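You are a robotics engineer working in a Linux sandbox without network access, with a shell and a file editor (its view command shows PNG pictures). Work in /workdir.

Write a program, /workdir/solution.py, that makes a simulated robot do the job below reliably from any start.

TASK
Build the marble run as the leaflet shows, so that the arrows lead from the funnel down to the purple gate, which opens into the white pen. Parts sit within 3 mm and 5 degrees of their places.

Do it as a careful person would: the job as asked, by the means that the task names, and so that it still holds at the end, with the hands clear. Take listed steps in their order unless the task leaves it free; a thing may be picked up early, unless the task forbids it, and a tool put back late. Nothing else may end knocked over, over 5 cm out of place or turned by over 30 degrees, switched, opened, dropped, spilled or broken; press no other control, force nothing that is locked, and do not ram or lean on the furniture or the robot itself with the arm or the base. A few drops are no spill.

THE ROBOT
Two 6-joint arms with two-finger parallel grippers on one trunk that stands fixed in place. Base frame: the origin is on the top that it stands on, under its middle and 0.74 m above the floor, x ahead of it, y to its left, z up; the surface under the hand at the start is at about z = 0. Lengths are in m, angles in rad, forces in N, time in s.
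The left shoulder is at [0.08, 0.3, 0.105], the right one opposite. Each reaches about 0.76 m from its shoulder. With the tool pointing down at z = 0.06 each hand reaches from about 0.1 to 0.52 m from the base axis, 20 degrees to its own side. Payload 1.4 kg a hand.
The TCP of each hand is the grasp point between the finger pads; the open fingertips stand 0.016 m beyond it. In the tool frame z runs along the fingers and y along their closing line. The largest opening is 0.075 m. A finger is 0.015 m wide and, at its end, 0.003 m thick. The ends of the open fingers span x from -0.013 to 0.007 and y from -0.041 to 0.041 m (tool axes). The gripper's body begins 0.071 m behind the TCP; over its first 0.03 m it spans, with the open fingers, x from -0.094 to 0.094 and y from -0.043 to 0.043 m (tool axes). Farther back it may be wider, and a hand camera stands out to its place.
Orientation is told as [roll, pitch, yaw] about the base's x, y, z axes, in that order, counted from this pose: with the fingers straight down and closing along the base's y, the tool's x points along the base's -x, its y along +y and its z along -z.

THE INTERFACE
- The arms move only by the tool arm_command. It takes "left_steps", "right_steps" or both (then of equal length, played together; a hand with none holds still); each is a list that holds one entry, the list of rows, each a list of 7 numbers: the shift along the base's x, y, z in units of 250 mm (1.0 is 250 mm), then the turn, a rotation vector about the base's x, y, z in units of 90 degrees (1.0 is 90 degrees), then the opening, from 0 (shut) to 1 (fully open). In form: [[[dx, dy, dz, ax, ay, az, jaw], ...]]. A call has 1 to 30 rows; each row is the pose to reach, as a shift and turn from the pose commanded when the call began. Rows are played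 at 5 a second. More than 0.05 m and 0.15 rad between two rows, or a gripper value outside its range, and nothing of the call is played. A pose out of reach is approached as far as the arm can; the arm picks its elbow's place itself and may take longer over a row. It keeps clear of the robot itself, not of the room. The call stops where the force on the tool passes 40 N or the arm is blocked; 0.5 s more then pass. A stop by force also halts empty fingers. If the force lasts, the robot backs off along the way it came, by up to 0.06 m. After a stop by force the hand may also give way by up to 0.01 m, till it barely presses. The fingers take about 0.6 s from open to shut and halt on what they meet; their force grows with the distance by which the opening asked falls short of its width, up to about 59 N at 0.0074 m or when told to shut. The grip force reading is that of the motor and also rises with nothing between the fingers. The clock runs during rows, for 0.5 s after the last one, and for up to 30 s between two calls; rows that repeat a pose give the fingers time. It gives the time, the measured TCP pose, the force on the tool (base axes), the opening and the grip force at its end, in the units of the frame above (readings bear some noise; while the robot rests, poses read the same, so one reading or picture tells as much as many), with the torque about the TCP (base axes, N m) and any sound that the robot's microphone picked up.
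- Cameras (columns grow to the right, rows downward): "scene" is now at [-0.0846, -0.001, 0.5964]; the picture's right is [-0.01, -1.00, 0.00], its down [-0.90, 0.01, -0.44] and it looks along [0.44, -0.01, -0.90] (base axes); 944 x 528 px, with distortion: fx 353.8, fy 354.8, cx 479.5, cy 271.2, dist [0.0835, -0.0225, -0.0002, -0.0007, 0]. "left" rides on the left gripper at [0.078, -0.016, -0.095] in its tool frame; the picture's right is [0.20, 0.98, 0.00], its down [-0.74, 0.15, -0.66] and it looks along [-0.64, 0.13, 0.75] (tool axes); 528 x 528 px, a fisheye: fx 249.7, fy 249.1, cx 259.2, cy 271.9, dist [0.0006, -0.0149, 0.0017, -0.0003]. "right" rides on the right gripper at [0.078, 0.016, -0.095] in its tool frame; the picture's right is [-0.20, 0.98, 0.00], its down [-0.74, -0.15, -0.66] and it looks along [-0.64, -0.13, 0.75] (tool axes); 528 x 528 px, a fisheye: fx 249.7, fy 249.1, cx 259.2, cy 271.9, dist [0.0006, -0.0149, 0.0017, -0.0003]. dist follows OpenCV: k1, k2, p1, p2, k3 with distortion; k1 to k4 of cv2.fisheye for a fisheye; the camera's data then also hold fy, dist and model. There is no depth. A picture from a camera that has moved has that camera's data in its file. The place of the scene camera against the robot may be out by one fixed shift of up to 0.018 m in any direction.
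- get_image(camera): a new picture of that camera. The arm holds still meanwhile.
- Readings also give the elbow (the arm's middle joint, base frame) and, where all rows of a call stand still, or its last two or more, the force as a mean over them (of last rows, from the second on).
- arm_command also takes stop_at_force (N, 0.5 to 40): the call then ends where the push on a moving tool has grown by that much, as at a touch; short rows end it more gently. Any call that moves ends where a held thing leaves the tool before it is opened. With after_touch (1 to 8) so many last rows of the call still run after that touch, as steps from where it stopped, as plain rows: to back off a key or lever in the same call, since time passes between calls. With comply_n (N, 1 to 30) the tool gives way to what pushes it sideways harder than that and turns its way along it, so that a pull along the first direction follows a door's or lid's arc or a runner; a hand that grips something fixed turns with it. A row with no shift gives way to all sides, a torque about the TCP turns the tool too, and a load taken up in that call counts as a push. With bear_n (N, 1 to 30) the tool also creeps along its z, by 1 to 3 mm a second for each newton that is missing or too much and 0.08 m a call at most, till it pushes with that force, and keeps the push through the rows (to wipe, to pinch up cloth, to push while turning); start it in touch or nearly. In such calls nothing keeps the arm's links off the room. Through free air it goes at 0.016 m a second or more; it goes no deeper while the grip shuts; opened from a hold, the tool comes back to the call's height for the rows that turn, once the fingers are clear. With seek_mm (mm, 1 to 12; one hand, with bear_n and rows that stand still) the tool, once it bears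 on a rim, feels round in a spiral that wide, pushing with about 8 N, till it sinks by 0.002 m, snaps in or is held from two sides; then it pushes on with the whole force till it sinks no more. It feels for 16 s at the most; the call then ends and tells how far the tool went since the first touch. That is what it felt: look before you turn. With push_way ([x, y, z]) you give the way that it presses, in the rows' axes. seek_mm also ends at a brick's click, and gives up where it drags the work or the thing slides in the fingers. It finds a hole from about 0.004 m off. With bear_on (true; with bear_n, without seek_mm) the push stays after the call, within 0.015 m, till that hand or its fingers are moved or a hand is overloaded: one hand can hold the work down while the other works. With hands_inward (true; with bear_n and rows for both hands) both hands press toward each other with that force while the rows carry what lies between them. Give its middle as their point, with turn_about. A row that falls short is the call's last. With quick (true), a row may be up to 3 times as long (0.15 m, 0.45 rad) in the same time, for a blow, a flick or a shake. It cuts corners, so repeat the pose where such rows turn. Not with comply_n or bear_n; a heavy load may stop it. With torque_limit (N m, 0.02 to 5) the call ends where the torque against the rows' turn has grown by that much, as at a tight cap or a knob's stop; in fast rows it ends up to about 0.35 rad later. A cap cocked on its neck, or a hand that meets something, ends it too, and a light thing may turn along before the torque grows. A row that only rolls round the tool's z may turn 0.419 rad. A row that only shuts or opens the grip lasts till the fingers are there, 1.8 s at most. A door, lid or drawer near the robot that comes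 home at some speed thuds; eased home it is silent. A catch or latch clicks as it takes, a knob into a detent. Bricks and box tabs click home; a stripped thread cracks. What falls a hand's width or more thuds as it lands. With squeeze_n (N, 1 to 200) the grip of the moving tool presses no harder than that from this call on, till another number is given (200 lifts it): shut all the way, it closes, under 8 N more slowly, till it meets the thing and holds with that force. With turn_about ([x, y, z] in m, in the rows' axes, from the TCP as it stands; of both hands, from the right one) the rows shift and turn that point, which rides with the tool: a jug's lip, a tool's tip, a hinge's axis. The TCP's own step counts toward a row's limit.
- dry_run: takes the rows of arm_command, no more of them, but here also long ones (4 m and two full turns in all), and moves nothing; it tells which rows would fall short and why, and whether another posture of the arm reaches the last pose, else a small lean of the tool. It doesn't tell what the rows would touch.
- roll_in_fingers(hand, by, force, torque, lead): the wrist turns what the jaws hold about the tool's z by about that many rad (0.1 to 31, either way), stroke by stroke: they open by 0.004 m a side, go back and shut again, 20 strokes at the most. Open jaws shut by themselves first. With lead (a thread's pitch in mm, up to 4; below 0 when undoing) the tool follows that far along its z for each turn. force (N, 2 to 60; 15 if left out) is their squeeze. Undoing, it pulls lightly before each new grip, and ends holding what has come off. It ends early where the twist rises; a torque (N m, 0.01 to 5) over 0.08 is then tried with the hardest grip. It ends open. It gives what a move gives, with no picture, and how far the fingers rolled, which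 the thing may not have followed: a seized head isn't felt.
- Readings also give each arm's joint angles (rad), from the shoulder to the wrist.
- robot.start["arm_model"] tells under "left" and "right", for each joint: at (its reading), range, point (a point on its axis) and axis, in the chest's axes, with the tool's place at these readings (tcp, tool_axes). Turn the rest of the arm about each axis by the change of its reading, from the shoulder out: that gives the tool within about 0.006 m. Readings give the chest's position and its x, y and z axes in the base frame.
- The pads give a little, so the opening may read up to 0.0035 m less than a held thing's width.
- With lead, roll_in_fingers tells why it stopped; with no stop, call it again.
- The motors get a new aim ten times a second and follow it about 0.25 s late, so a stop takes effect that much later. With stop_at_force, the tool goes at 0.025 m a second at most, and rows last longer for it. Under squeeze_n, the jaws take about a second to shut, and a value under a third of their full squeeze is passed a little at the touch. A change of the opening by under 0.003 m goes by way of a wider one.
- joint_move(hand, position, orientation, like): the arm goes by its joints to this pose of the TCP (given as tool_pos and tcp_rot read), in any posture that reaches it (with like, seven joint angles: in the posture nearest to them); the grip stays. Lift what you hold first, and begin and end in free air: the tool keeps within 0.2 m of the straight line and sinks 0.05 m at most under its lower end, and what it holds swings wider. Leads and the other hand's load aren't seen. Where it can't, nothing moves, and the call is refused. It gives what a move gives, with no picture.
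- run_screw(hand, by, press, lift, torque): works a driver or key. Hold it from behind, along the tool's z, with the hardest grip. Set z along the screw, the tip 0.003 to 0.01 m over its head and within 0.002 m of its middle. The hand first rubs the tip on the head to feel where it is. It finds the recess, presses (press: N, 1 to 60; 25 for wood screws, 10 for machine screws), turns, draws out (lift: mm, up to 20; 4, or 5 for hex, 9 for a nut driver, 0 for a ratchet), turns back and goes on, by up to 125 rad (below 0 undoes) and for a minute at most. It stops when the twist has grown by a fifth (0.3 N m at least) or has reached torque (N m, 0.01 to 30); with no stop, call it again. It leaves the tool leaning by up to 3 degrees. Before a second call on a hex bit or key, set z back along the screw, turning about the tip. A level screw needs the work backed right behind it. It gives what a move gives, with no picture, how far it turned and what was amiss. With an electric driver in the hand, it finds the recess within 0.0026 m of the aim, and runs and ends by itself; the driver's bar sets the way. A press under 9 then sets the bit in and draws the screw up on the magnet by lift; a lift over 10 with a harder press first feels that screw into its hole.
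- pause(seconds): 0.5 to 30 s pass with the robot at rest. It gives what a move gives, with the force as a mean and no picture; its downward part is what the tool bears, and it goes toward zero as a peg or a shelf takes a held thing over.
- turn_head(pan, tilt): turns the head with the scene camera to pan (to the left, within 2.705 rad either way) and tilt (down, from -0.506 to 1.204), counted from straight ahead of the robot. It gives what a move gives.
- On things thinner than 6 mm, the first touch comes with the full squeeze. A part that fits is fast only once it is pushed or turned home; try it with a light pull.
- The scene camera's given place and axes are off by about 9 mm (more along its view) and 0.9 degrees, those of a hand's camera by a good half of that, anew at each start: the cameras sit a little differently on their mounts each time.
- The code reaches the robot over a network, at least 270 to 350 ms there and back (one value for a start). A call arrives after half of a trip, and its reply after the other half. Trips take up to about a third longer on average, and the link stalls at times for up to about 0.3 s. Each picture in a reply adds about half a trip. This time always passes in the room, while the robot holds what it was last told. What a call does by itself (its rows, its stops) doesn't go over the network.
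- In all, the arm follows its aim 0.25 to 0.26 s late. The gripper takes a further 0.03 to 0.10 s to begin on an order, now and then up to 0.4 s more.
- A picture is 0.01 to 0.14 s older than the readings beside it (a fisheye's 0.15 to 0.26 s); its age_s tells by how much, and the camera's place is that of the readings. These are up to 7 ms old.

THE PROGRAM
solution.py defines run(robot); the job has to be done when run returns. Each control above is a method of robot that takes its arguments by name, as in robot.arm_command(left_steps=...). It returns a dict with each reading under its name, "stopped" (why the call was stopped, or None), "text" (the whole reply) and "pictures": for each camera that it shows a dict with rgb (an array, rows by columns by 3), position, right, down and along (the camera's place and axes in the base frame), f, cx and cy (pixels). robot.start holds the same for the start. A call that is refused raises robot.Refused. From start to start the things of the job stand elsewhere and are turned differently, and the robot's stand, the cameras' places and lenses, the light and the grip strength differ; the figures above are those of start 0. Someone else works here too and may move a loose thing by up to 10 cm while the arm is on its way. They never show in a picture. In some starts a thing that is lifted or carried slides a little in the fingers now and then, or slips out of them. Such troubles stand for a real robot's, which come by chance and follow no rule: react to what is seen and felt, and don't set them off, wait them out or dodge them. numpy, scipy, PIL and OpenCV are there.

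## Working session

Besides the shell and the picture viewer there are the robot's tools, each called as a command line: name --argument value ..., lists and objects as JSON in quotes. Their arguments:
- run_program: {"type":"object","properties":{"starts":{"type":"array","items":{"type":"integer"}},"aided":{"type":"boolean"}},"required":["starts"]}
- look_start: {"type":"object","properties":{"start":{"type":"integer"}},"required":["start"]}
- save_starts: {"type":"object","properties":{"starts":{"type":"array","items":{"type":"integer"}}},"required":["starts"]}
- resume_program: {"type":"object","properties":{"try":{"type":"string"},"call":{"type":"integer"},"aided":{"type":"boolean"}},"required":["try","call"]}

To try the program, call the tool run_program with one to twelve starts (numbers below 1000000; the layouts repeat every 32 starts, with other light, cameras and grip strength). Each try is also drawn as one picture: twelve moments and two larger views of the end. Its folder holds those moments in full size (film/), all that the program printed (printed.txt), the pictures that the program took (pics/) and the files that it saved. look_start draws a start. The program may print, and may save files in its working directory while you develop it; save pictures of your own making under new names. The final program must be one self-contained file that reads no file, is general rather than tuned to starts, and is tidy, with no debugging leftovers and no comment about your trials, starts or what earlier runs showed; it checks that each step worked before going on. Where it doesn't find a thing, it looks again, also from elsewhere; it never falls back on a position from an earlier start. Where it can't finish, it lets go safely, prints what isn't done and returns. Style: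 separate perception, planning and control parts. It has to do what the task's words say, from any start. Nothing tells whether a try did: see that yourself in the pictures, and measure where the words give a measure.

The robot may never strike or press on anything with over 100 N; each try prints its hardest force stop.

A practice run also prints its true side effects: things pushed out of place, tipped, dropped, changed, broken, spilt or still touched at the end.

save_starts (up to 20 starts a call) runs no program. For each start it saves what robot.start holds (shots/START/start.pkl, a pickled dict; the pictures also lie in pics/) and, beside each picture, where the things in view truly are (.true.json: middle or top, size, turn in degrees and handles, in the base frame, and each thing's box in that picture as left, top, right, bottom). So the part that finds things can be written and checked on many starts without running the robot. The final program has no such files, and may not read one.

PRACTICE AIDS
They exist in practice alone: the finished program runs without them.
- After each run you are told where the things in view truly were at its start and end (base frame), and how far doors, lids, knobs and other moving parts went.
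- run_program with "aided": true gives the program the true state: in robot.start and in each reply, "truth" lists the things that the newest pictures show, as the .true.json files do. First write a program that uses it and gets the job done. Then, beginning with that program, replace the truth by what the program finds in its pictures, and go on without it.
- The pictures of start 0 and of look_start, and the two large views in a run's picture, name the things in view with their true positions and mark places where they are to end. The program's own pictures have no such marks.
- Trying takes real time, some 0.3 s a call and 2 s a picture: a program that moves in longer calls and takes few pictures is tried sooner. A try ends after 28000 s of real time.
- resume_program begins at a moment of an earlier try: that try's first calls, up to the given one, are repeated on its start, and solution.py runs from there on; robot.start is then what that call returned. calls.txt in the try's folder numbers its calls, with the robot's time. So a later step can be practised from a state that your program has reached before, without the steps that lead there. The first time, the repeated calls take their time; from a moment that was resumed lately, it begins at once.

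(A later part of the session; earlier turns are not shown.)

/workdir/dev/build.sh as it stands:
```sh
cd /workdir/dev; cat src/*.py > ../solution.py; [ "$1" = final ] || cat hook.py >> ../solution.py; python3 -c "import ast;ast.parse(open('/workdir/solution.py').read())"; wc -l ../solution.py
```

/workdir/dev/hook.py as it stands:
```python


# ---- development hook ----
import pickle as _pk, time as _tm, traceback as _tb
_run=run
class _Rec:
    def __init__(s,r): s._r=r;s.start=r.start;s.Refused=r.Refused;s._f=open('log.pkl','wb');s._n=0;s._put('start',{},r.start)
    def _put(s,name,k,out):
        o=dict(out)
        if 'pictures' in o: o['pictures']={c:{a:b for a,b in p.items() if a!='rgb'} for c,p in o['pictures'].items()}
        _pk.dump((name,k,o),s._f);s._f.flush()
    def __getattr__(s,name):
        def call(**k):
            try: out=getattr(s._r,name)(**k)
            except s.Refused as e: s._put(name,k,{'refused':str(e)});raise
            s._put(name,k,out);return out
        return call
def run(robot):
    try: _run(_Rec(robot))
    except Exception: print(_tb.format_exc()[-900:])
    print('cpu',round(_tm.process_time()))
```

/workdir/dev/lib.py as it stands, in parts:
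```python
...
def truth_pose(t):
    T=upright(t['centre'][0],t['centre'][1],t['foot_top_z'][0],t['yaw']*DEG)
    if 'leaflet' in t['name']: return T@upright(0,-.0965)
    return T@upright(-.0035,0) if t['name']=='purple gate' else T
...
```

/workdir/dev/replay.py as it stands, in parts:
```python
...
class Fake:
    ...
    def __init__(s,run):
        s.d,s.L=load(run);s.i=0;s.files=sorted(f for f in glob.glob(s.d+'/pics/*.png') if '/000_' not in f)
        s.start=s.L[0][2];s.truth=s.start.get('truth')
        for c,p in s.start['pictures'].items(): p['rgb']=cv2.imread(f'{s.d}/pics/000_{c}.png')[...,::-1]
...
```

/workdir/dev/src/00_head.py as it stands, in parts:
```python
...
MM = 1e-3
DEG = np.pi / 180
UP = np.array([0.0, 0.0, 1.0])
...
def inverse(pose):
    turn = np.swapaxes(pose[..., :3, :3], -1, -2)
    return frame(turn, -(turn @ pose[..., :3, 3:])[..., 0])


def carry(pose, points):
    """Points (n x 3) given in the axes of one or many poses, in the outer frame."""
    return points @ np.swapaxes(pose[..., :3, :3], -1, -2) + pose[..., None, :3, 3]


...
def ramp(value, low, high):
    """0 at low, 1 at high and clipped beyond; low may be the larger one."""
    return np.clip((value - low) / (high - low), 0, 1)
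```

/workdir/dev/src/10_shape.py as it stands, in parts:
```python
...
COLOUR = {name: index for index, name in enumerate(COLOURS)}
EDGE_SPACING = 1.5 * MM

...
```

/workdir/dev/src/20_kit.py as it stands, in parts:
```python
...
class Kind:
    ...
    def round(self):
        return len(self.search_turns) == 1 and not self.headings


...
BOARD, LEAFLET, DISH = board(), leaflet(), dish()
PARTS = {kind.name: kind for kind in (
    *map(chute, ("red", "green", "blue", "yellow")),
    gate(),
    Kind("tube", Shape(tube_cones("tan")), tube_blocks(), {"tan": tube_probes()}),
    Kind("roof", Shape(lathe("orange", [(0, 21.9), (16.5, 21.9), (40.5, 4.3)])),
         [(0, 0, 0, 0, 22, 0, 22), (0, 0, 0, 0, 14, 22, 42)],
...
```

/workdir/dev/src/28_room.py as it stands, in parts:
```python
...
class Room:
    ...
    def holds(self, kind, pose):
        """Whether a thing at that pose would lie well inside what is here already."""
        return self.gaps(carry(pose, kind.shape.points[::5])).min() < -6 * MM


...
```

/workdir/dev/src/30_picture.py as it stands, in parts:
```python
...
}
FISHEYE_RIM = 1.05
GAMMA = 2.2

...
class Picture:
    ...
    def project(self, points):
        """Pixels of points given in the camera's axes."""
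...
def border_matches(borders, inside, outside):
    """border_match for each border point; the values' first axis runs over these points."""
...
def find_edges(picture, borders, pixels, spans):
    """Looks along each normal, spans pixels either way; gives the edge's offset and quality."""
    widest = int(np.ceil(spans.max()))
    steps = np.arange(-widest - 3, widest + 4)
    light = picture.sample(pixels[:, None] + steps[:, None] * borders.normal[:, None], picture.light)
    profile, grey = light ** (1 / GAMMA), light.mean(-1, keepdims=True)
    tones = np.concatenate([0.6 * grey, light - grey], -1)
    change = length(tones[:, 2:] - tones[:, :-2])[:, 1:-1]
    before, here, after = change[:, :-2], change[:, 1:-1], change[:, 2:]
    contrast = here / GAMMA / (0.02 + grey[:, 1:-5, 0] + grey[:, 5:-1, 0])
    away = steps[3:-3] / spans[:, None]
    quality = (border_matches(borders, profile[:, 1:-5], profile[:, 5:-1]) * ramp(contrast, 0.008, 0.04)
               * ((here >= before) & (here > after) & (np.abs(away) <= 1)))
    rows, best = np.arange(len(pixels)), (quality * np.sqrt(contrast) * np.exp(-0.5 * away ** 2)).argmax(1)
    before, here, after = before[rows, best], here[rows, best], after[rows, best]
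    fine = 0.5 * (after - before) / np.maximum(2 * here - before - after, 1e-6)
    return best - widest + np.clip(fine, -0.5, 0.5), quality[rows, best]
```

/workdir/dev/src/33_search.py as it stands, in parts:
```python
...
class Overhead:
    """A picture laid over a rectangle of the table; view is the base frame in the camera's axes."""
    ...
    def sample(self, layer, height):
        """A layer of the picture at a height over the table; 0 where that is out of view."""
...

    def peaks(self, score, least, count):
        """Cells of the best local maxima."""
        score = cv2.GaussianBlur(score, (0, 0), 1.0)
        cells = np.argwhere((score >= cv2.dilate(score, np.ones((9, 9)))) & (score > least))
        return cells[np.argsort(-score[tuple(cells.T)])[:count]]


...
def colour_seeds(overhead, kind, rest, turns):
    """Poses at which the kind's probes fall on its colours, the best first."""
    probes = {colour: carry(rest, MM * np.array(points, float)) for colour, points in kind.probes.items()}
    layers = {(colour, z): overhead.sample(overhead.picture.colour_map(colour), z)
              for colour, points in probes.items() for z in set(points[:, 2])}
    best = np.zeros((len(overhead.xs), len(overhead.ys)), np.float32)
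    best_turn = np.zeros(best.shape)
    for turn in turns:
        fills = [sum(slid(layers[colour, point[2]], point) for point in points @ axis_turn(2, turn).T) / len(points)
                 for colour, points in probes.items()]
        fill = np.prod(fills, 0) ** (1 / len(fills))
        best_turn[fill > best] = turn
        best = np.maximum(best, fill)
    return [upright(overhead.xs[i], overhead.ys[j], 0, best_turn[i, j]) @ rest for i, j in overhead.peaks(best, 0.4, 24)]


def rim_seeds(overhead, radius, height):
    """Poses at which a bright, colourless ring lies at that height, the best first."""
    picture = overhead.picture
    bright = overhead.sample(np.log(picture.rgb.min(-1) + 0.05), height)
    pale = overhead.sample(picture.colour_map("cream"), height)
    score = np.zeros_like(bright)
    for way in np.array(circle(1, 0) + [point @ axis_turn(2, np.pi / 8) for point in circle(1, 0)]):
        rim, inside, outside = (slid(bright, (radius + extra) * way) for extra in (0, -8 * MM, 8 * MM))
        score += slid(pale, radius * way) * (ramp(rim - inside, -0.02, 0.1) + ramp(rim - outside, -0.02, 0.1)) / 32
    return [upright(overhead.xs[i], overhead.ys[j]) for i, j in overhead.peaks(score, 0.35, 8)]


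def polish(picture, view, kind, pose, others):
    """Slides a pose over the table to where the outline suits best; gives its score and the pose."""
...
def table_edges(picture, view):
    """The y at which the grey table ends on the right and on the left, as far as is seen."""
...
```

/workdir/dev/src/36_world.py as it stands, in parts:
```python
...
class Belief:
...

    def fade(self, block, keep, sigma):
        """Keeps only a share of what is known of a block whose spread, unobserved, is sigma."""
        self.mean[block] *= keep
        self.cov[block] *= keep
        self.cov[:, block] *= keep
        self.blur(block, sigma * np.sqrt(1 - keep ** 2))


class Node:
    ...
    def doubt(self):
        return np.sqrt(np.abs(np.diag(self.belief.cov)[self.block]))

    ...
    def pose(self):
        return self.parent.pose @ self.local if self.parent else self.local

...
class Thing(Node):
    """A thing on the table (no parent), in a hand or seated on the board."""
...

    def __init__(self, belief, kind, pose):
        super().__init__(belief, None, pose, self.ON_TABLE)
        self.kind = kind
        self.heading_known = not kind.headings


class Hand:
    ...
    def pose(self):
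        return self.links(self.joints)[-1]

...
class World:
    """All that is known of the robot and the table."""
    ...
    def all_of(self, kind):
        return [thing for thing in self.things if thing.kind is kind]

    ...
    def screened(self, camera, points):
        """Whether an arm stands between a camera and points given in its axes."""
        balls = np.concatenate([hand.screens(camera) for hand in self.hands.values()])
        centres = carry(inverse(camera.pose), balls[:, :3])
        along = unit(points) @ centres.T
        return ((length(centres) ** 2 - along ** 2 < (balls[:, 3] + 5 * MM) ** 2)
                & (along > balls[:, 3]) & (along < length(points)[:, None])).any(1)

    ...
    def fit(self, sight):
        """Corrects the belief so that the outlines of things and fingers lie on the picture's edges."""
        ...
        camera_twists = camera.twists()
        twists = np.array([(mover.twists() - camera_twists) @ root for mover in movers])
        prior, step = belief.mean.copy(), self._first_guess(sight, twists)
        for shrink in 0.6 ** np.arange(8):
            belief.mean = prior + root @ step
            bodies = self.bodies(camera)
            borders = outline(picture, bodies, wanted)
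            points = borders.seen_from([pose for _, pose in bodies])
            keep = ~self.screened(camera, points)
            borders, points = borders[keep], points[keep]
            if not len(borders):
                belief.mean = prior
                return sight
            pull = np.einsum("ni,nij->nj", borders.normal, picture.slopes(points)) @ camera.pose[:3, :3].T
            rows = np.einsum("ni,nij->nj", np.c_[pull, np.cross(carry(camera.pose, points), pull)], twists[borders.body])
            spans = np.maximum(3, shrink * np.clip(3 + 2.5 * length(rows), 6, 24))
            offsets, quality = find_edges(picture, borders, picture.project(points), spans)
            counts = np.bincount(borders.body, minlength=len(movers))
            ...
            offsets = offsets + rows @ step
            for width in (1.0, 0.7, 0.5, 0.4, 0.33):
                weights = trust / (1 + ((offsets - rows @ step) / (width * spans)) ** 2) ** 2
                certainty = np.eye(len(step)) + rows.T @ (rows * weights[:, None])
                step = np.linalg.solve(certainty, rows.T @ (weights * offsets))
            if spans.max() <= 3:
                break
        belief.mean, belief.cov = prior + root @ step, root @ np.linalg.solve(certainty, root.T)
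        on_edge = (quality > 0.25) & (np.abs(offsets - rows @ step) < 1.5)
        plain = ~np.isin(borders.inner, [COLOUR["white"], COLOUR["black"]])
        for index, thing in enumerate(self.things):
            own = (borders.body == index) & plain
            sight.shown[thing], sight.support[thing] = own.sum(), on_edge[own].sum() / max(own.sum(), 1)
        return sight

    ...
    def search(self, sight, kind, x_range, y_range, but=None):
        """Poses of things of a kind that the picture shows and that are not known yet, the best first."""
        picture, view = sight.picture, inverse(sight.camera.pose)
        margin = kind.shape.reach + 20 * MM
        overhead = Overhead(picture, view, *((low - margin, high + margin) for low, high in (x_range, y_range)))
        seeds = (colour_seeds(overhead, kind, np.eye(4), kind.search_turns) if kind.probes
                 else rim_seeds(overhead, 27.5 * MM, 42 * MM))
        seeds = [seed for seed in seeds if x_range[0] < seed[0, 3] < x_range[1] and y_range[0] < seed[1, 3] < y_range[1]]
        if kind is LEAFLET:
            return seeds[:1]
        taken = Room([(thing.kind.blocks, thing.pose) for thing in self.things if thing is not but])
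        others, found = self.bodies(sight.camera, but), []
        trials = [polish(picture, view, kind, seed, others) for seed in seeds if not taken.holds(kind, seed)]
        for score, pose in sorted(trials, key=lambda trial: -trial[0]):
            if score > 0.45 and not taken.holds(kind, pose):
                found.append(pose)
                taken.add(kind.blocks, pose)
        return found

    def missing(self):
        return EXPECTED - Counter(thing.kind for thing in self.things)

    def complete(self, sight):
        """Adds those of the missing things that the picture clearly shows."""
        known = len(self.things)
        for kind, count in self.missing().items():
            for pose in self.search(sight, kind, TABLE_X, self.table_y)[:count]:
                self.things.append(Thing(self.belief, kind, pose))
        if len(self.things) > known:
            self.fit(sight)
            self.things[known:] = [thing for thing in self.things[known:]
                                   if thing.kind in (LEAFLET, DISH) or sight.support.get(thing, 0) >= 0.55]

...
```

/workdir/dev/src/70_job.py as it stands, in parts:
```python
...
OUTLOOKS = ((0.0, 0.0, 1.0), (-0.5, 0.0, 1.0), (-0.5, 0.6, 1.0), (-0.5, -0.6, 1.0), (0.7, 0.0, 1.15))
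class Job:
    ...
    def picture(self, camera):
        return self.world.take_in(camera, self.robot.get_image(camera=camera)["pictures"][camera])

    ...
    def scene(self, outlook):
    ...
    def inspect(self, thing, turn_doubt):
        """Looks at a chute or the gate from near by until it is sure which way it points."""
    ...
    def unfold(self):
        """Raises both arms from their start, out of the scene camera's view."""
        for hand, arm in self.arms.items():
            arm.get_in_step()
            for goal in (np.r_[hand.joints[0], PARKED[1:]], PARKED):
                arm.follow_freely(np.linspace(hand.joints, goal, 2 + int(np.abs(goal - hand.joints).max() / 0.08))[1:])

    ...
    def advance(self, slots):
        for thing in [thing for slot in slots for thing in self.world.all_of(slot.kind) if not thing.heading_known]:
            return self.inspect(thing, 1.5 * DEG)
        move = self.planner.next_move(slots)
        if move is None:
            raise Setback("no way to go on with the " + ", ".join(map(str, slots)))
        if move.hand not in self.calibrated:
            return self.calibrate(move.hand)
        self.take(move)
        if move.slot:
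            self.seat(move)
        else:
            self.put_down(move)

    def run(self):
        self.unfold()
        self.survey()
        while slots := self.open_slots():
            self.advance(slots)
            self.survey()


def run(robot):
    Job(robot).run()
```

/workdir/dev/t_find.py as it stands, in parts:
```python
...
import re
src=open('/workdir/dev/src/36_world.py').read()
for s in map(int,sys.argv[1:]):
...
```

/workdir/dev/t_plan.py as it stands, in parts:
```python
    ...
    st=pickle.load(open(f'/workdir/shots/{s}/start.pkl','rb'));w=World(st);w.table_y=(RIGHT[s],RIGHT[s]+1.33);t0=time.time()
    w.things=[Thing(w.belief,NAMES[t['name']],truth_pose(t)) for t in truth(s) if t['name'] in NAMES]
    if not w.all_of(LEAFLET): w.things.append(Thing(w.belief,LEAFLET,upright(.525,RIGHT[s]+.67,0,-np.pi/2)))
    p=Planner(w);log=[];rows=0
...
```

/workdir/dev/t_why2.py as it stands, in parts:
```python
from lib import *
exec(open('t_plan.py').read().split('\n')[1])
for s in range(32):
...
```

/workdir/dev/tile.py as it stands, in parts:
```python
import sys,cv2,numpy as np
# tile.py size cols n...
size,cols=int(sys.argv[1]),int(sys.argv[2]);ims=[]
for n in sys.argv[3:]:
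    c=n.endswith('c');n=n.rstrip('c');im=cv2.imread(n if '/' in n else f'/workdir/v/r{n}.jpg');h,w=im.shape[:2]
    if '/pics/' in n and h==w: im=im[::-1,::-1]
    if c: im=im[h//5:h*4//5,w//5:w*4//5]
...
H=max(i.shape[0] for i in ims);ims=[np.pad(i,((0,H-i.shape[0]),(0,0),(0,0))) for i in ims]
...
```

View /workdir/v/a.jpg

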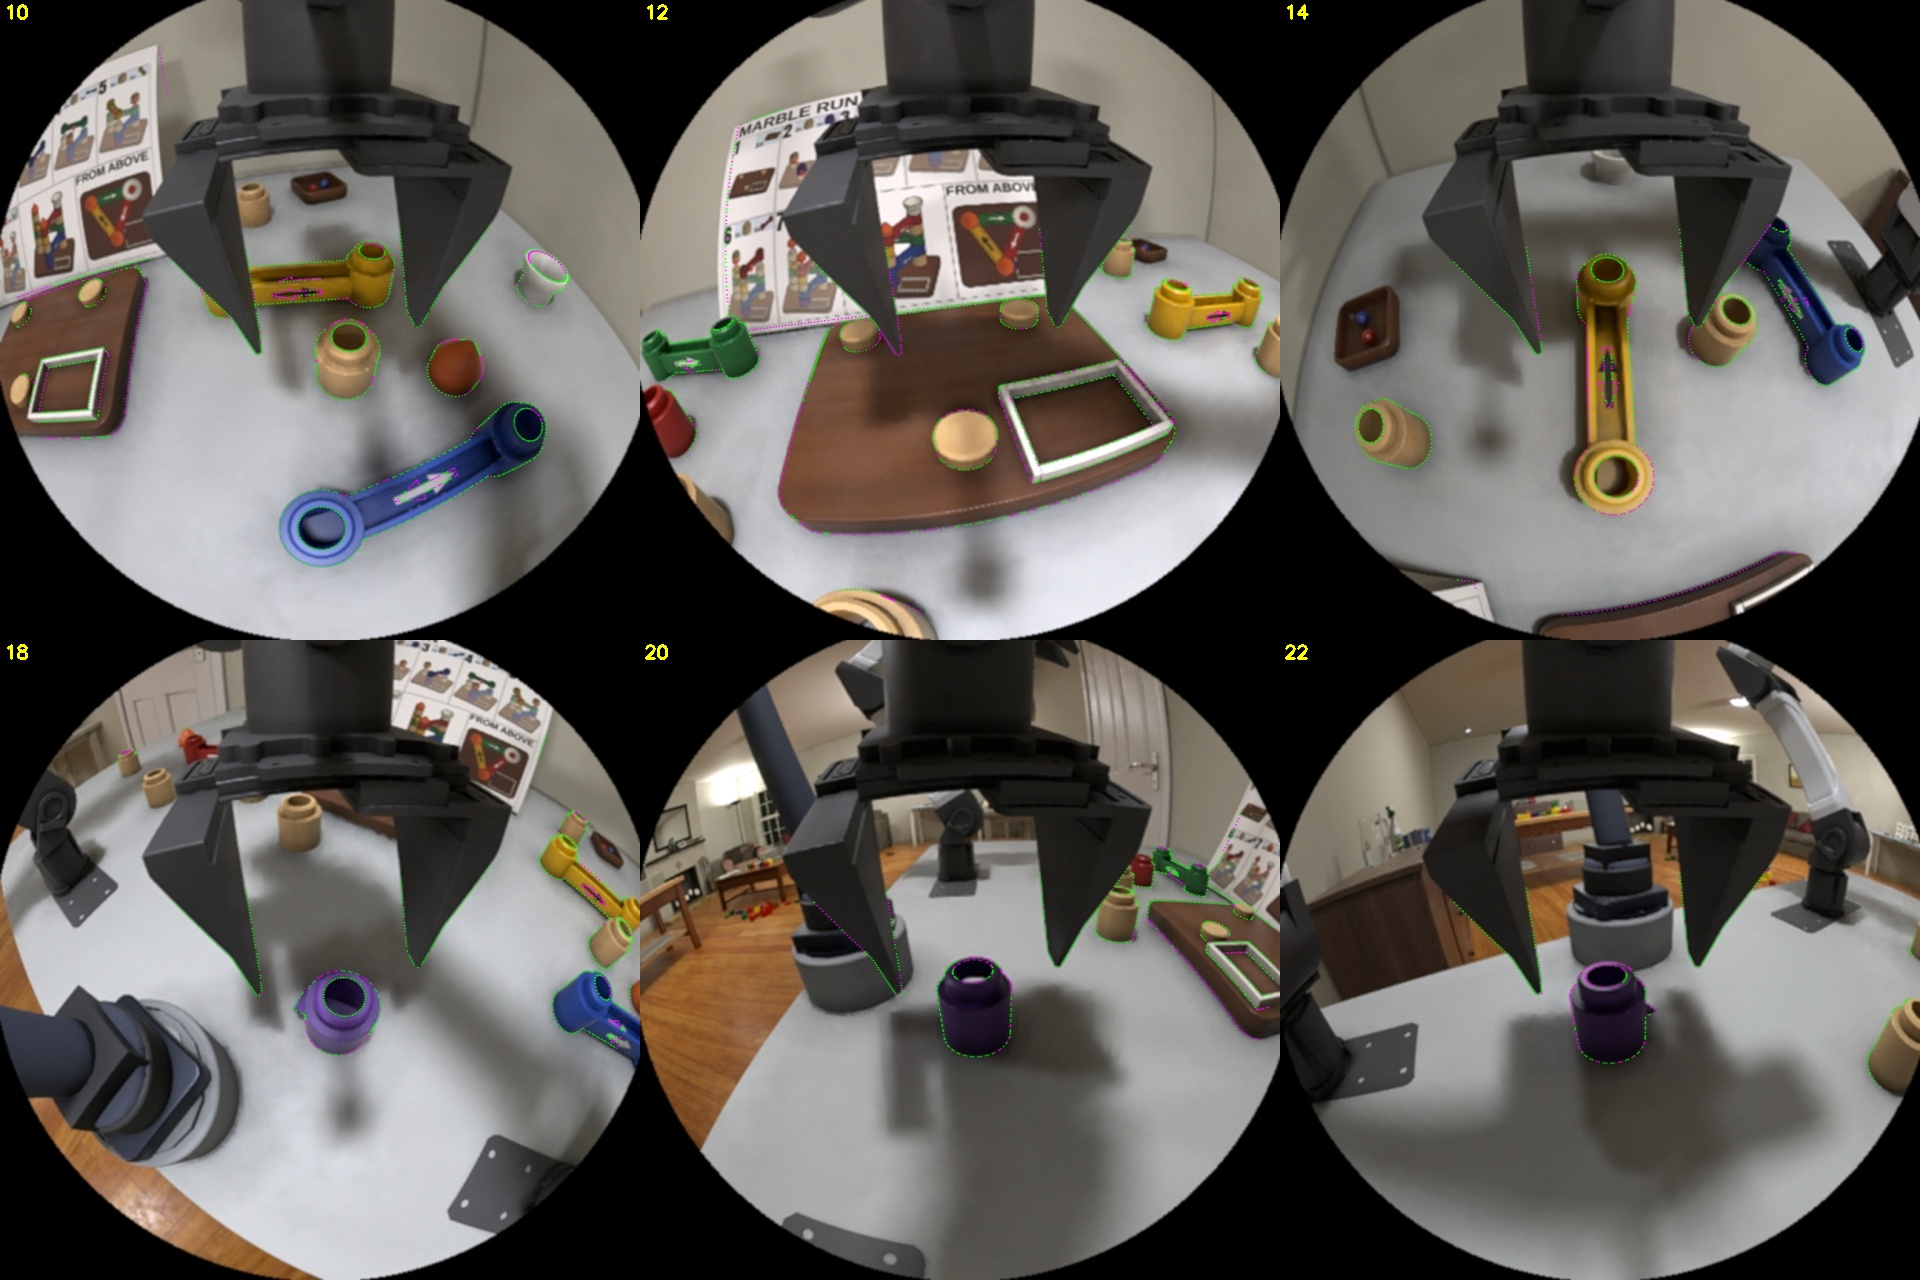

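```bash
cd /workdir/dev; cat > t1.py <<'E'
from replay import *
r=Fake(9);job=Job(r);w=job.world;fit=World.fit
def fit2(self,s):
    fit(self,s);h=w.hands['right'];m=w.belief.mean
    print(r.i,'white',s.picture.fisheye and w.whites['right'],'foot',m[h.foot.block][:3]/MM,m[h.foot.block][3:]/DEG,'off',m[h.offset]/DEG,'cam',m[h.camera.block][:3]/MM,m[h.camera.block][3:]/DEG)
    if r.i in(18,20,22):
        g=w.all_of(PARTS['gate'])[0];P=carry(inverse(s.camera.pose)@g.pose,np.array([[0,0,.005],[0,0,.015],[0,0,.025]]));v=s.picture.sample(s.picture.project(P))
        print('   gate',v,cv2.cvtColor(v[None],cv2.COLOR_RGB2HSV)[0].ravel(),g.doubt[5]/DEG,g.heading_known)
    return s
World.fit=fit2
try: job.run()
except BaseException as e: print(e)
print(w.table_y,w.missing().keys() and [k.name for k in w.missing()])
E
python3 t1.py | grep -v '^ \[' | cut -c1-250
```

```text
8 white False foot [0. 0. 0.] [0. 0. 0.] off [0. 0. 0. 0. 0. 0.] cam [0. 0. 0.] [0. 0. 0.]
10 white [142.   148.56 136.57] foot [-10.18   7.28  -1.15] [-0.37 -0.33  0.02] off [ 0.81 -0.14  0.3  -0.3  -0.59 -4.5 ] cam [-5.85  7.04  4.87] [ 0.03 -0.22 -0.05]
12 white [123.45 129.44 118.02] foot [-6.6  11.59 -1.8 ] [-0.31 -1.49 -0.  ] off [-0.01  0.62  0.73 -0.13 -0.63 -3.45] cam [-6.01  7.    4.78] [ 0.03 -0.32 -0.02]
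14 white [155.56 163.3  151.98] foot [-6.48 11.22 -1.56] [-0.15 -1.18  0.  ] off [ 0.22  0.64  0.61 -0.17 -0.99 -3.6 ] cam [-6.2   6.98  4.66] [ 0.03 -0.45 -0.01]
16 white [145.34 152.37 143.64] foot [-7.81 11.55 -2.63] [-0.08 -1.23  0.  ] off [ 0.09  0.79  0.21  0.17 -0.91 -3.4 ] cam [-6.32  7.1   4.6 ] [-0.   -0.53 -0.04]
18 white [139.6  145.32 134.1 ] foot [-7.89 11.85 -3.4 ] [-0.   -1.28  0.  ] off [ 0.04  0.87 -0.01  0.27 -1.   -3.38] cam [-6.36  7.08  4.54] [ 0.01 -0.57 -0.04]
   gate [[0.5  0.33 0.74]
18 white [139.6  145.32 134.1 ] foot [-7.84 11.88 -3.4 ] [-0.01 -1.29  0.  ] off [ 0.04  0.87  0.    0.26 -1.   -3.39] cam [-6.37  7.08  4.52] [ 0.01 -0.58 -0.05]
   gate [[0.5  0.33 0.73]
20 white [153.47 161.41 151.57] foot [-7.44 11.84 -3.66] [-0.01 -1.31  0.  ] off [ 0.06  0.78  0.1   0.29 -1.01 -3.41] cam [-6.39  7.12  4.54] [ 0.01 -0.59 -0.06]
   gate [[0.17 0.11 0.23]
20 white [153.47 161.41 151.57] foot [-7.38 11.82 -3.54] [-0.01 -1.31  0.  ] off [ 0.07  0.76  0.15  0.26 -1.02 -3.41] cam [-6.4   7.14  4.54] [ 0.01 -0.59 -0.07]
   gate [[0.17 0.11 0.23]
22 white [163.47 170.79 160.2 ] foot [-7.32 11.81 -3.65] [-0.01 -1.31  0.  ] off [ 0.08  0.74  0.14  0.26 -1.03 -3.4 ] cam [-6.41  7.15  4.56] [ 0.01 -0.59 -0.07]
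   gate [[0.16 0.09 0.2 ]
the gate is not to be seen where it was
(np.float64(-0.6239999999999997), np.float64(0.7120000000000015)) ['dish']
```

```bash
cd /workdir/dev; python3 - <<'E'
s=open('src/36_world.py').read()
s=s.replace('''    def fade(self, block, keep, sigma):''','''    def tie(self, block, rows):
        """Lets a new block's error follow the others: by rows times theirs."""
        mix = np.eye(len(self.mean))
        mix[block] += rows
        self.cov = mix @ self.cov @ mix.T

    def fade(self, block, keep, sigma):''')
s=s.replace('''    def __init__(self, belief, kind, pose):
        super().__init__(belief, None, pose, self.ON_TABLE)
        self.kind = kind
        self.heading_known = not kind.headings
''','''    def __init__(self, belief, kind, pose, camera):
        super().__init__(belief, None, pose, self.ON_TABLE)
        self.kind = kind
        self.heading_known = not kind.headings
        twists, ray = camera.twists(), pose[:3, 3] - camera.pose[:3, 3]
        moves = twists[:3] + np.cross(twists[3:].T, pose[:3, 3]).T
        belief.tie(self.block, np.r_[moves - np.outer(ray / ray[2], moves[2]), UP[:, None] * twists[3:]])
''')
s=s.replace("Thing(self.belief, kind, pose))","Thing(self.belief, kind, pose, sight.camera))")
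s=s.replace('''            keep = ~self.screened(camera, points)
''','''            unsure = np.array([not getattr(mover, "heading_known", True) for mover in movers])
            keep = ~self.screened(camera, points) & ~(unsure[borders.body] & np.isin(borders.inner, INK))
''')
s=s.replace('''plain = ~np.isin(borders.inner, [COLOUR["white"], COLOUR["black"]])''','''plain = ~np.isin(borders.inner, INK)''')
open('src/36_world.py','w').write(s)
s=open('src/33_search.py').read()
s=s.replace('''[COLOUR["white"], COLOUR["black"]]''','INK')
open('src/33_search.py','w').write(s)
s=open('src/10_shape.py').read()
s=s.replace('''EDGE_SPACING = ''','''INK = COLOUR["white"], COLOUR["black"]
EDGE_SPACING = ''',1)
open('src/10_shape.py','w').write(s)
import re
for f in('t_plan.py','t_why.py','t_why2.py'):
    s=open(f).read().replace("truth_pose(t))","truth_pose(t),w.cameras['left'])").replace("-np.pi/2)))","-np.pi/2),w.cameras['left']))");open(f,'w').write(s)
E
python3 replay.py 9 -d; python3 - <<'E'
import cv2,numpy as np
o=[]
for n,(x,y) in((18,(565,610)),(20,(555,605)),(22,(545,610))):
    o.append(cv2.resize(cv2.imread(f'/workdir/v/r{n}.jpg')[y-110:y+110,x-110:x+110],None,fx=2.5,fy=2.5,interpolation=cv2.INTER_CUBIC))
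cv2.imwrite('/workdir/v/a.jpg',np.hstack(o))
E
```

```text
8 s survey  | n 15 err [-14.8   5.6  -0.5] 
10 r look_at tub:0.83[-5.9  0.9 -0.6] blu:0.94[-5.9  0.8 -0.6]180 | n 6 err [-6.   0.6 -0.4] weak boa:0.39
12 r look_at boa:0.71[-6.7  0.5  0. ]-1 tub:0.36[-6.3  2.  -0.6] | n 7 err [-7.2  1.1 -0.5] 
14 r look_at yel:0.70[-8.9  1.4 -0.6]180 tub:0.90[-8.3  2.1 -0.6] | n 5 err [-8.   1.2 -0.5] weak boa:0.00
16 r look_at blu:0.83[-7.4  1.7 -0.6]179 roo:0.55[-8.3  1.1 -0.8] | n 6 err [-7.3  0.8 -0.5] weak boa:0.44
18 r look_at gat:0.72[-2.6 -1.4 -0.6]-99 blu:0.84[-7.3  1.5 -0.6]179 | n 6 err [-5.9  0.4 -0.6] weak tub:0.46
18 r advance gat:0.79[-6.6  2.2 -0.6]-1 blu:0.83[-7.3  1.6 -0.6]179 | n 6 err [-6.5  1.  -0.6] weak tub:0.52
20 r look_at gat:0.64[-6.8  3.3 -0.6]-1 tub:0.89[-5.4  2.1 -0.6] | n 5 err [-5.5  1.5 -0.5] 
20 r advance gat:0.64[-6.9  3.1 -0.6]-1 tub:0.91[-5.5  2.2 -0.6] | n 5 err [-5.5  1.5 -0.5] 
22 r look_at gat:0.32[-7.1  2.8 -0.6]-1 tub:1.00[-5.5  2.2 -0.6] | n 2 err [-6.3  2.5 -0.6] 
Setback 22 the gate is not to be seen where it was
```

View /workdir/v/a.jpg

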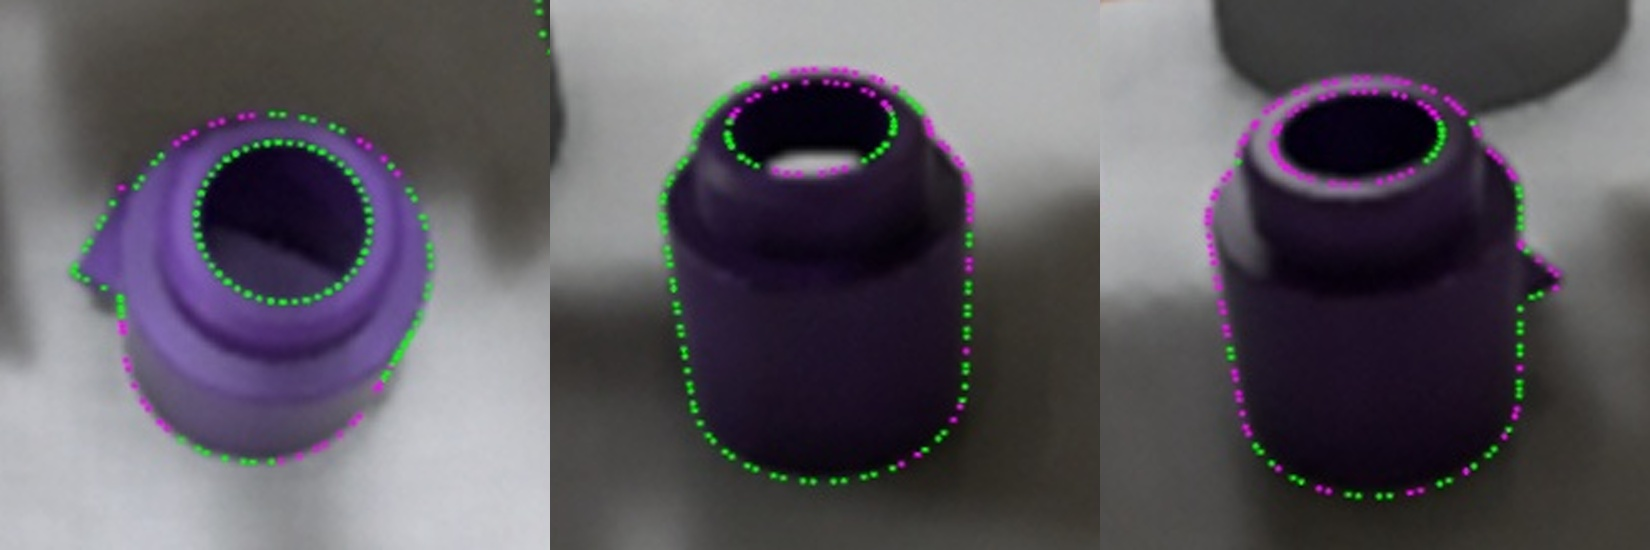

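```bash
cd /workdir/dev; python3 - <<'E'
s=open('src/30_picture.py').read()
s=s.replace('''    quality = (border_matches(borders, profile[:, 1:-5], profile[:, 5:-1]) * ramp(contrast, 0.008, 0.04)
               * ((here >= before) & (here > after) & (np.abs(away) <= 1)))
''','''    match = np.maximum(border_matches(borders, profile[:, 1:-5], profile[:, 5:-1]), ANY_EDGE * (spans[:, None] < 4))
    quality = match * ramp(contrast, 0.008, 0.04) * ((here >= before) & (here > after) & (np.abs(away) <= 1))
''')
s=s.replace('''FISHEYE_RIM = 1.05
''','''ANY_EDGE = 0.15  # the worth of a nearby edge whose colours do not suit, as under glare
FISHEYE_RIM = 1.05
''')
open('src/30_picture.py','w').write(s)
s=open('src/36_world.py').read()
s=s.replace("on_edge = (quality > 0.25) & (np.abs(offsets - rows @ step) < 1.5)","on_edge = ramp(quality, 0, 2 * ANY_EDGE) * (np.abs(offsets - rows @ step) < 1.5)")
open('src/36_world.py','w').write(s)
s=open('replay.py').read()
s=s.replace("    World.fit=fit2\n","""    World.fit=fit2
    jh=World.judge_heading
    def jh2(self,s,t):
        m=jh(self,s,t)
        if r.i>=lo: print('   heading',t.kind.name,round(m),t.heading_known,(t.doubt[5]/DEG).round(1))
        return m
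    World.judge_heading=jh2
""")
open('replay.py','w').write(s)
E
python3 replay.py 9 14 30 -d; cat > t1.py <<'E'
from replay import *
r=Fake(9);job=Job(r);w=job.world
job.unfold();s=job.scene(OUTLOOKS[0]);w.table_y=table_edges(s.picture,inverse(s.camera.pose));view=inverse(s.camera.pose)
ov=Overhead(s.picture,view,(.4,.8),(-.6,0));seeds=colour_seeds(ov,DISH,np.eye(4),DISH.search_turns)
print([(p[:2,3],polish(s.picture,view,DISH,p,[])[0]) for p in seeds])
v=s.picture.sample(s.picture.project(carry(view,np.array([[.62+dx,-.33+dy,.02] for dx in(-.02,0,.02) for dy in(-.02,0,.02)]))));print(cv2.cvtColor(v[None],cv2.COLOR_RGB2HSV)[0].T)
E
python3 t1.py;  python3 tile.py 1400 1 8
```

```text
14 r look_at yel:0.85[-8.9  1.4 -0.6]180 tub:0.92[-8.3  2.1 -0.6] | n 5 err [-8.   1.2 -0.5] weak boa:0.08
16 r look_at blu:0.85[-7.5  1.8 -0.6]179 roo:0.67[-8.3  1.1 -0.8] | n 6 err [-7.3  0.8 -0.5] 
18 r look_at gat:0.80[-2.6 -1.5 -0.6]-99 blu:0.86[-7.3  1.5 -0.6]179 | n 6 err [-5.9  0.4 -0.6] 
   heading gate 39 True 7.1
18 r advance gat:0.83[-6.6  2.2 -0.6]-1 blu:0.87[-7.3  1.6 -0.6]179 | n 6 err [-6.5  1.  -0.6] 
20 r look_at gat:0.75[-6.8  3.3 -0.6]-1 tub:0.90[-5.3  2.1 -0.6] | n 5 err [-5.4  1.5 -0.5] 
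   heading gate 2 True 2.4
20 r advance gat:0.76[-6.9  3.2 -0.6]-1 tub:0.91[-5.4  2.2 -0.6] | n 5 err [-5.5  1.5 -0.5] 
22 r look_at gat:0.62[-7.1  3.  -0.6]-1 tub:1.00[-5.5  2.2 -0.6] | n 2 err [-6.3  2.6 -0.6] 
   heading gate 12 True 1.8
22 r advance gat:0.63[-7.1  3.  -0.6]-1 tub:1.00[-5.5  2.2 -0.6] | n 2 err [-6.3  2.6 -0.6] 
log ends
[(array([ 0.46, -0.04]), np.float64(0.3371405303478241)), (array([ 0.62, -0.33]), np.float64(0.5690757555621011)), (array([ 0.58, -0.05]), np.float64(0.21969551434740425)), (array([ 0.61, -0.08]), np.float64(0.573597064143733)), (array([ 0.66, -0.04]), np.float64(0.5165187505384287)), (array([ 0.52, -0.04]), np.float64(0.1815845787758711))]
[[ 23.03  22.09  17.72  20.59 308.9   21.27  22.03  21.38  23.4 ]
 [  0.59   0.61   0.9    0.58   0.29   0.58   0.63   0.56   0.67]
 [  0.32   0.28   0.21   0.26   0.21   0.29   0.21   0.27   0.24]]
```

View /workdir/v/a.jpg

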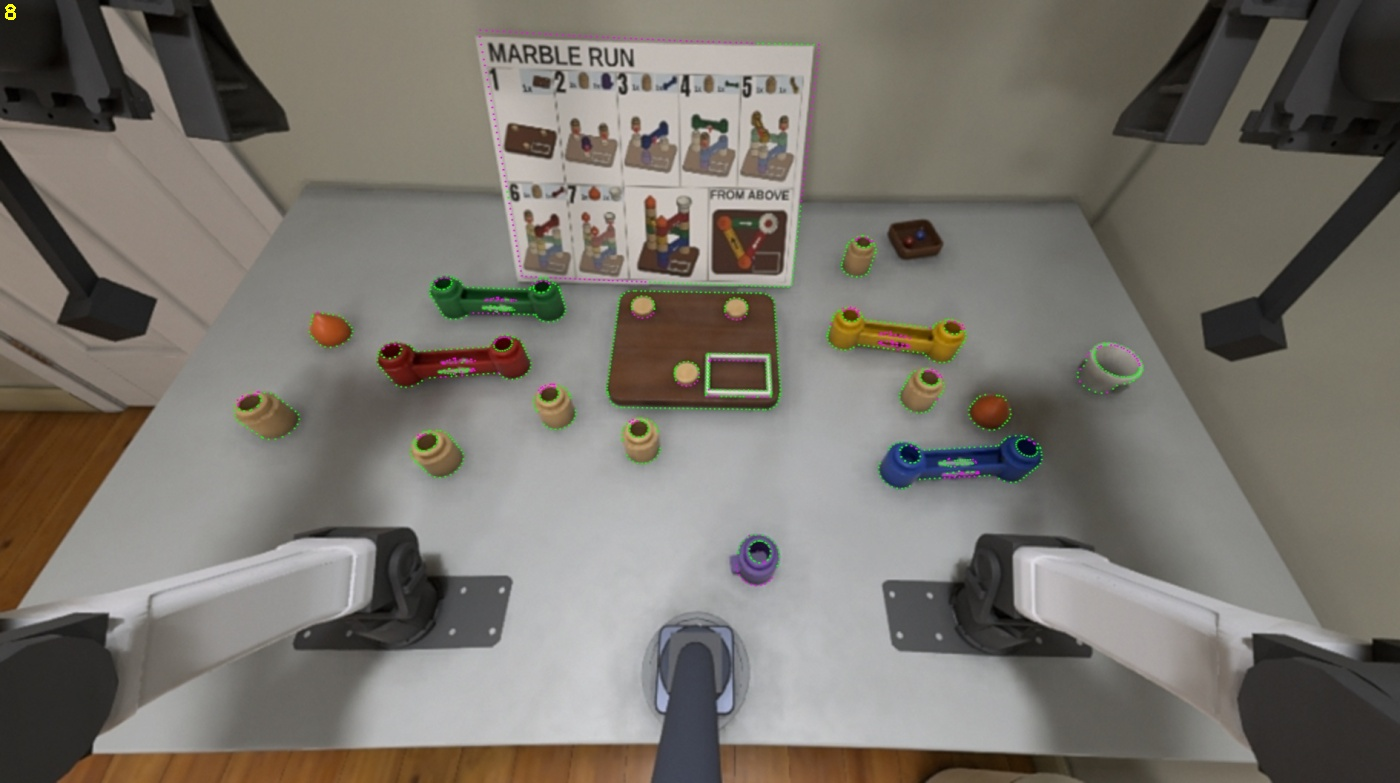

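```bash
cd /workdir/dev; python3 - <<'E'
s=open('src/33_search.py').read()
s=s.replace("overhead.peaks(best, 0.4, 24)]","overhead.peaks(best, 0.4)]").replace("overhead.peaks(score, 0.35, 8)]","overhead.peaks(score, 0.35)]")
s=s.replace('''def peaks(self, score, least, count):
        """Cells of the best local maxima."""''','''def peaks(self, score, least):
        """Cells of the local maxima, the best first."""''').replace("tuple(cells.T)])[:count]]","tuple(cells.T)])]")
open('src/33_search.py','w').write(s)
s=open('src/36_world.py').read()
s=s.replace('''        trials = [polish(picture, view, kind, seed, others) for seed in seeds if not taken.holds(kind, seed)]
''','''        seeds = itertools.islice((seed for seed in seeds if not taken.holds(kind, seed)), 16)
        trials = [polish(picture, view, kind, seed, others) for seed in seeds]
''')
open('src/36_world.py','w').write(s)
s=open('src/70_job.py').read()
s=s.replace("return self.inspect(thing, 1.5 * DEG)","return self.inspect(thing, 3.0 * DEG)")
open('src/70_job.py','w').write(s)
E
bash build.sh
```

```text
1924 ../solution.py
```

run_program --starts '[0,5]' --aided true

```text
start 0: the program ran to its end; ended at 149 s after 101 calls; force stops 0; side effects: mr tube4 is still touched; picture: runs/010_start0/film.png
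truly, at the start (base frame, m): marble run board middle [0.409, 0.011, 0.016], turned -90.0 degrees; purple gate middle [0.108, -0.06, 0.025], turned 97.0 degrees; blue chute middle [0.23, -0.31, 0.025], turned -85.0 degrees; green chute middle [0.481, 0.296, 0.025], turned -90.0 degrees; yellow chute middle [0.427, -0.27, 0.025], turned -99.0 degrees; red chute middle [0.369, 0.327, 0.025], turned -83.0 degrees; tower tube middle [0.252, 0.074, 0.025], turned -151.0 degrees; tower tube middle [0.232, 0.314, 0.025], turned -108.0 degrees; tower tube middle [0.3, 0.188, 0.025], turned -142.0 degrees; tower tube middle [0.281, 0.525, 0.025], turned -119.0 degrees; tower tube middle [0.333, -0.289, 0.025], turned 19.0 degrees; tower tube middle [0.584, -0.241, 0.025], turned 7.0 degrees; marble funnel middle [0.368, -0.533, 0.021], turned 22.0 degrees; tower roof middle [0.424, 0.513, 0.021], turned 10.0 degrees; tower roof middle [0.309, -0.374, 0.021], turned -176.0 degrees; marble middle [0.629, -0.33, 0.012], turned -90.0 degrees
truly, at the end (base frame, m): marble run board middle [0.409, 0.011, 0.016], turned -90.0 degrees; purple gate middle [0.108, -0.06, 0.025], turned 97.0 degrees; blue chute middle [0.23, -0.31, 0.025], turned -85.0 degrees; green chute middle [0.481, 0.296, 0.025], turned -90.0 degrees; yellow chute middle [0.427, -0.27, 0.025], turned -99.0 degrees; red chute middle [0.369, 0.327, 0.025], turned -83.0 degrees; tower tube middle [0.252, 0.074, 0.025], turned -151.0 degrees; tower tube middle [0.232, 0.314, 0.025], turned -108.0 degrees; tower tube middle [0.3, 0.188, 0.025], turned -142.0 degrees; tower tube middle [0.281, 0.525, 0.025], turned -119.0 degrees; tower tube middle [0.468, -0.046, 0.062], turned 51.0 degrees; tower tube middle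 [0.584, -0.241, 0.025], turned 7.0 degrees; marble funnel middle [0.368, -0.533, 0.021], turned 22.0 degrees; tower roof middle [0.424, 0.513, 0.021], turned 10.0 degrees; marble run leaflet middle [0.63, 0.076, 0.133], turned -90.0 degrees; marble middle [0.629, -0.33, 0.012], turned -90.0 degrees
Traceback (most recent call last):
  File "solution.py", line 1922, in run
    try: _run(_Rec(robot))
         ~~~~^^^^^^^^^^^^^
  File "solution.py", line 1903, in run
    Job(robot).run()
    ~~~~~~~~~~~~~~^^
  File "solution.py", line 1898, in run
    self.advance(slots)
    ~~~~~~~~~~~~^^^^^^^
  File "solution.py", line 1890, in advance
    self.seat(move)
    ~~~~~~~~~^^^^^^
  File "solution.py", line 1848, in seat
    raise Setback(f"the {thing.kind.name} would not go on to its spigot")
<run_path>.Setback: the tube would not go on to its spigot

cpu 16

start 5: the program ran to its end; ended at 450 s after 261 calls; force stops 0; side effects: mr green is still touched; picture: runs/010_start5/film.png
truly, at the start (base frame, m): marble run board middle [0.213, -0.057, 0.016], turned -180.0 degrees; purple gate middle [0.434, -0.206, 0.025], turned 86.0 degrees; blue chute middle [0.326, -0.263, 0.025], turned 84.0 degrees; green chute middle [0.422, 0.132, 0.025], turned 89.0 degrees; yellow chute middle [0.422, -0.071, 0.025], turned -107.0 degrees; red chute middle [0.429, 0.281, 0.025], turned 167.0 degrees; tower tube middle [0.27, 0.218, 0.025], turned 17.0 degrees; tower tube middle [0.095, 0.163, 0.025], turned 107.0 degrees; tower tube middle [0.343, 0.18, 0.025], turned 69.0 degrees; tower tube middle [0.262, 0.307, 0.025], turned 128.0 degrees; tower tube middle [0.22, -0.265, 0.025], turned 52.0 degrees; tower tube middle [0.219, -0.384, 0.025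], turned -11.0 degrees; marble funnel middle [0.415, -0.48, 0.021], turned -118.0 degrees; tower roof middle [0.345, 0.492, 0.021], turned 137.0 degrees; tower roof middle [0.442, -0.332, 0.021], turned 97.0 degrees; marble middle [0.629, -0.38, 0.012], turned -90.0 degrees
truly, at the end (base frame, m): marble run board middle [0.213, -0.057, 0.016], turned -180.0 degrees; purple gate middle [0.219, 0.002, 0.046], turned -180.0 degrees; blue chute middle [0.189, -0.056, 0.084], turned 60.0 degrees; green chute middle [0.421, 0.132, 0.069], turned 89.0 degrees; yellow chute middle [0.422, -0.071, 0.025], turned -107.0 degrees; red chute middle [0.429, 0.281, 0.025], turned 167.0 degrees; tower tube middle [0.223, 0.003, 0.122], turned -42.0 degrees; tower tube middle [0.095, 0.163, 0.025], turned 107.0 degrees; tower tube middle [0.291, -0.115, 0.084], turned 24.0 degrees; tower tube middle [0.262, 0.307, 0.025], turned 128.0 degrees; tower tube middle [0.291, -0.114, 0.046], turned 99.0 degrees; tower tube middle [0.156, -0.115, 0.046], turned 94.0 degrees; marble funnel middle [0.415, -0.48, 0.021], turned -118.0 degrees; tower roof middle [0.442, -0.332, 0.021], turned 97.0 degrees; marble run leaflet middle [0.624, -0.03, 0.133], turned -90.0 degrees
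  File "solution.py", line 1922, in run
    try: _run(_Rec(robot))
         ~~~~^^^^^^^^^^^^^
  File "solution.py", line 1903, in run
    Job(robot).run()
    ~~~~~~~~~~~~~~^^
  File "solution.py", line 1898, in run
    self.advance(slots)
    ~~~~~~~~~~~~^^^^^^^
  File "solution.py", line 1890, in advance
    self.seat(move)
    ~~~~~~~~~^^^^^^
  File "solution.py", line 1826, in seat
    turn, way = self.bring(move)
                ~~~~~~~~~~^^^^^^
  File "solution.py", line 1808, in bring
    hold, way = self.choose_hold(hand, thing, goal @ turns @ inverse(thing.local), move.width, on_tower)
                ~~~~~~~~~~~~~~~~^^^^^^^^^^^^^^^^^^^^^^^^^^^^^^^^^^^^^^^^^^^^^^^^^^^^^^^^^^^^^^^^^^^^^^^^
  File "solution.py", line 1755, in choose_hold
    raise Setback(f"the {hand.name} hand has no room at the {thing.kind.name}")
<run_path>.Setback: the left hand has no room at the green chute

cpu 42
```

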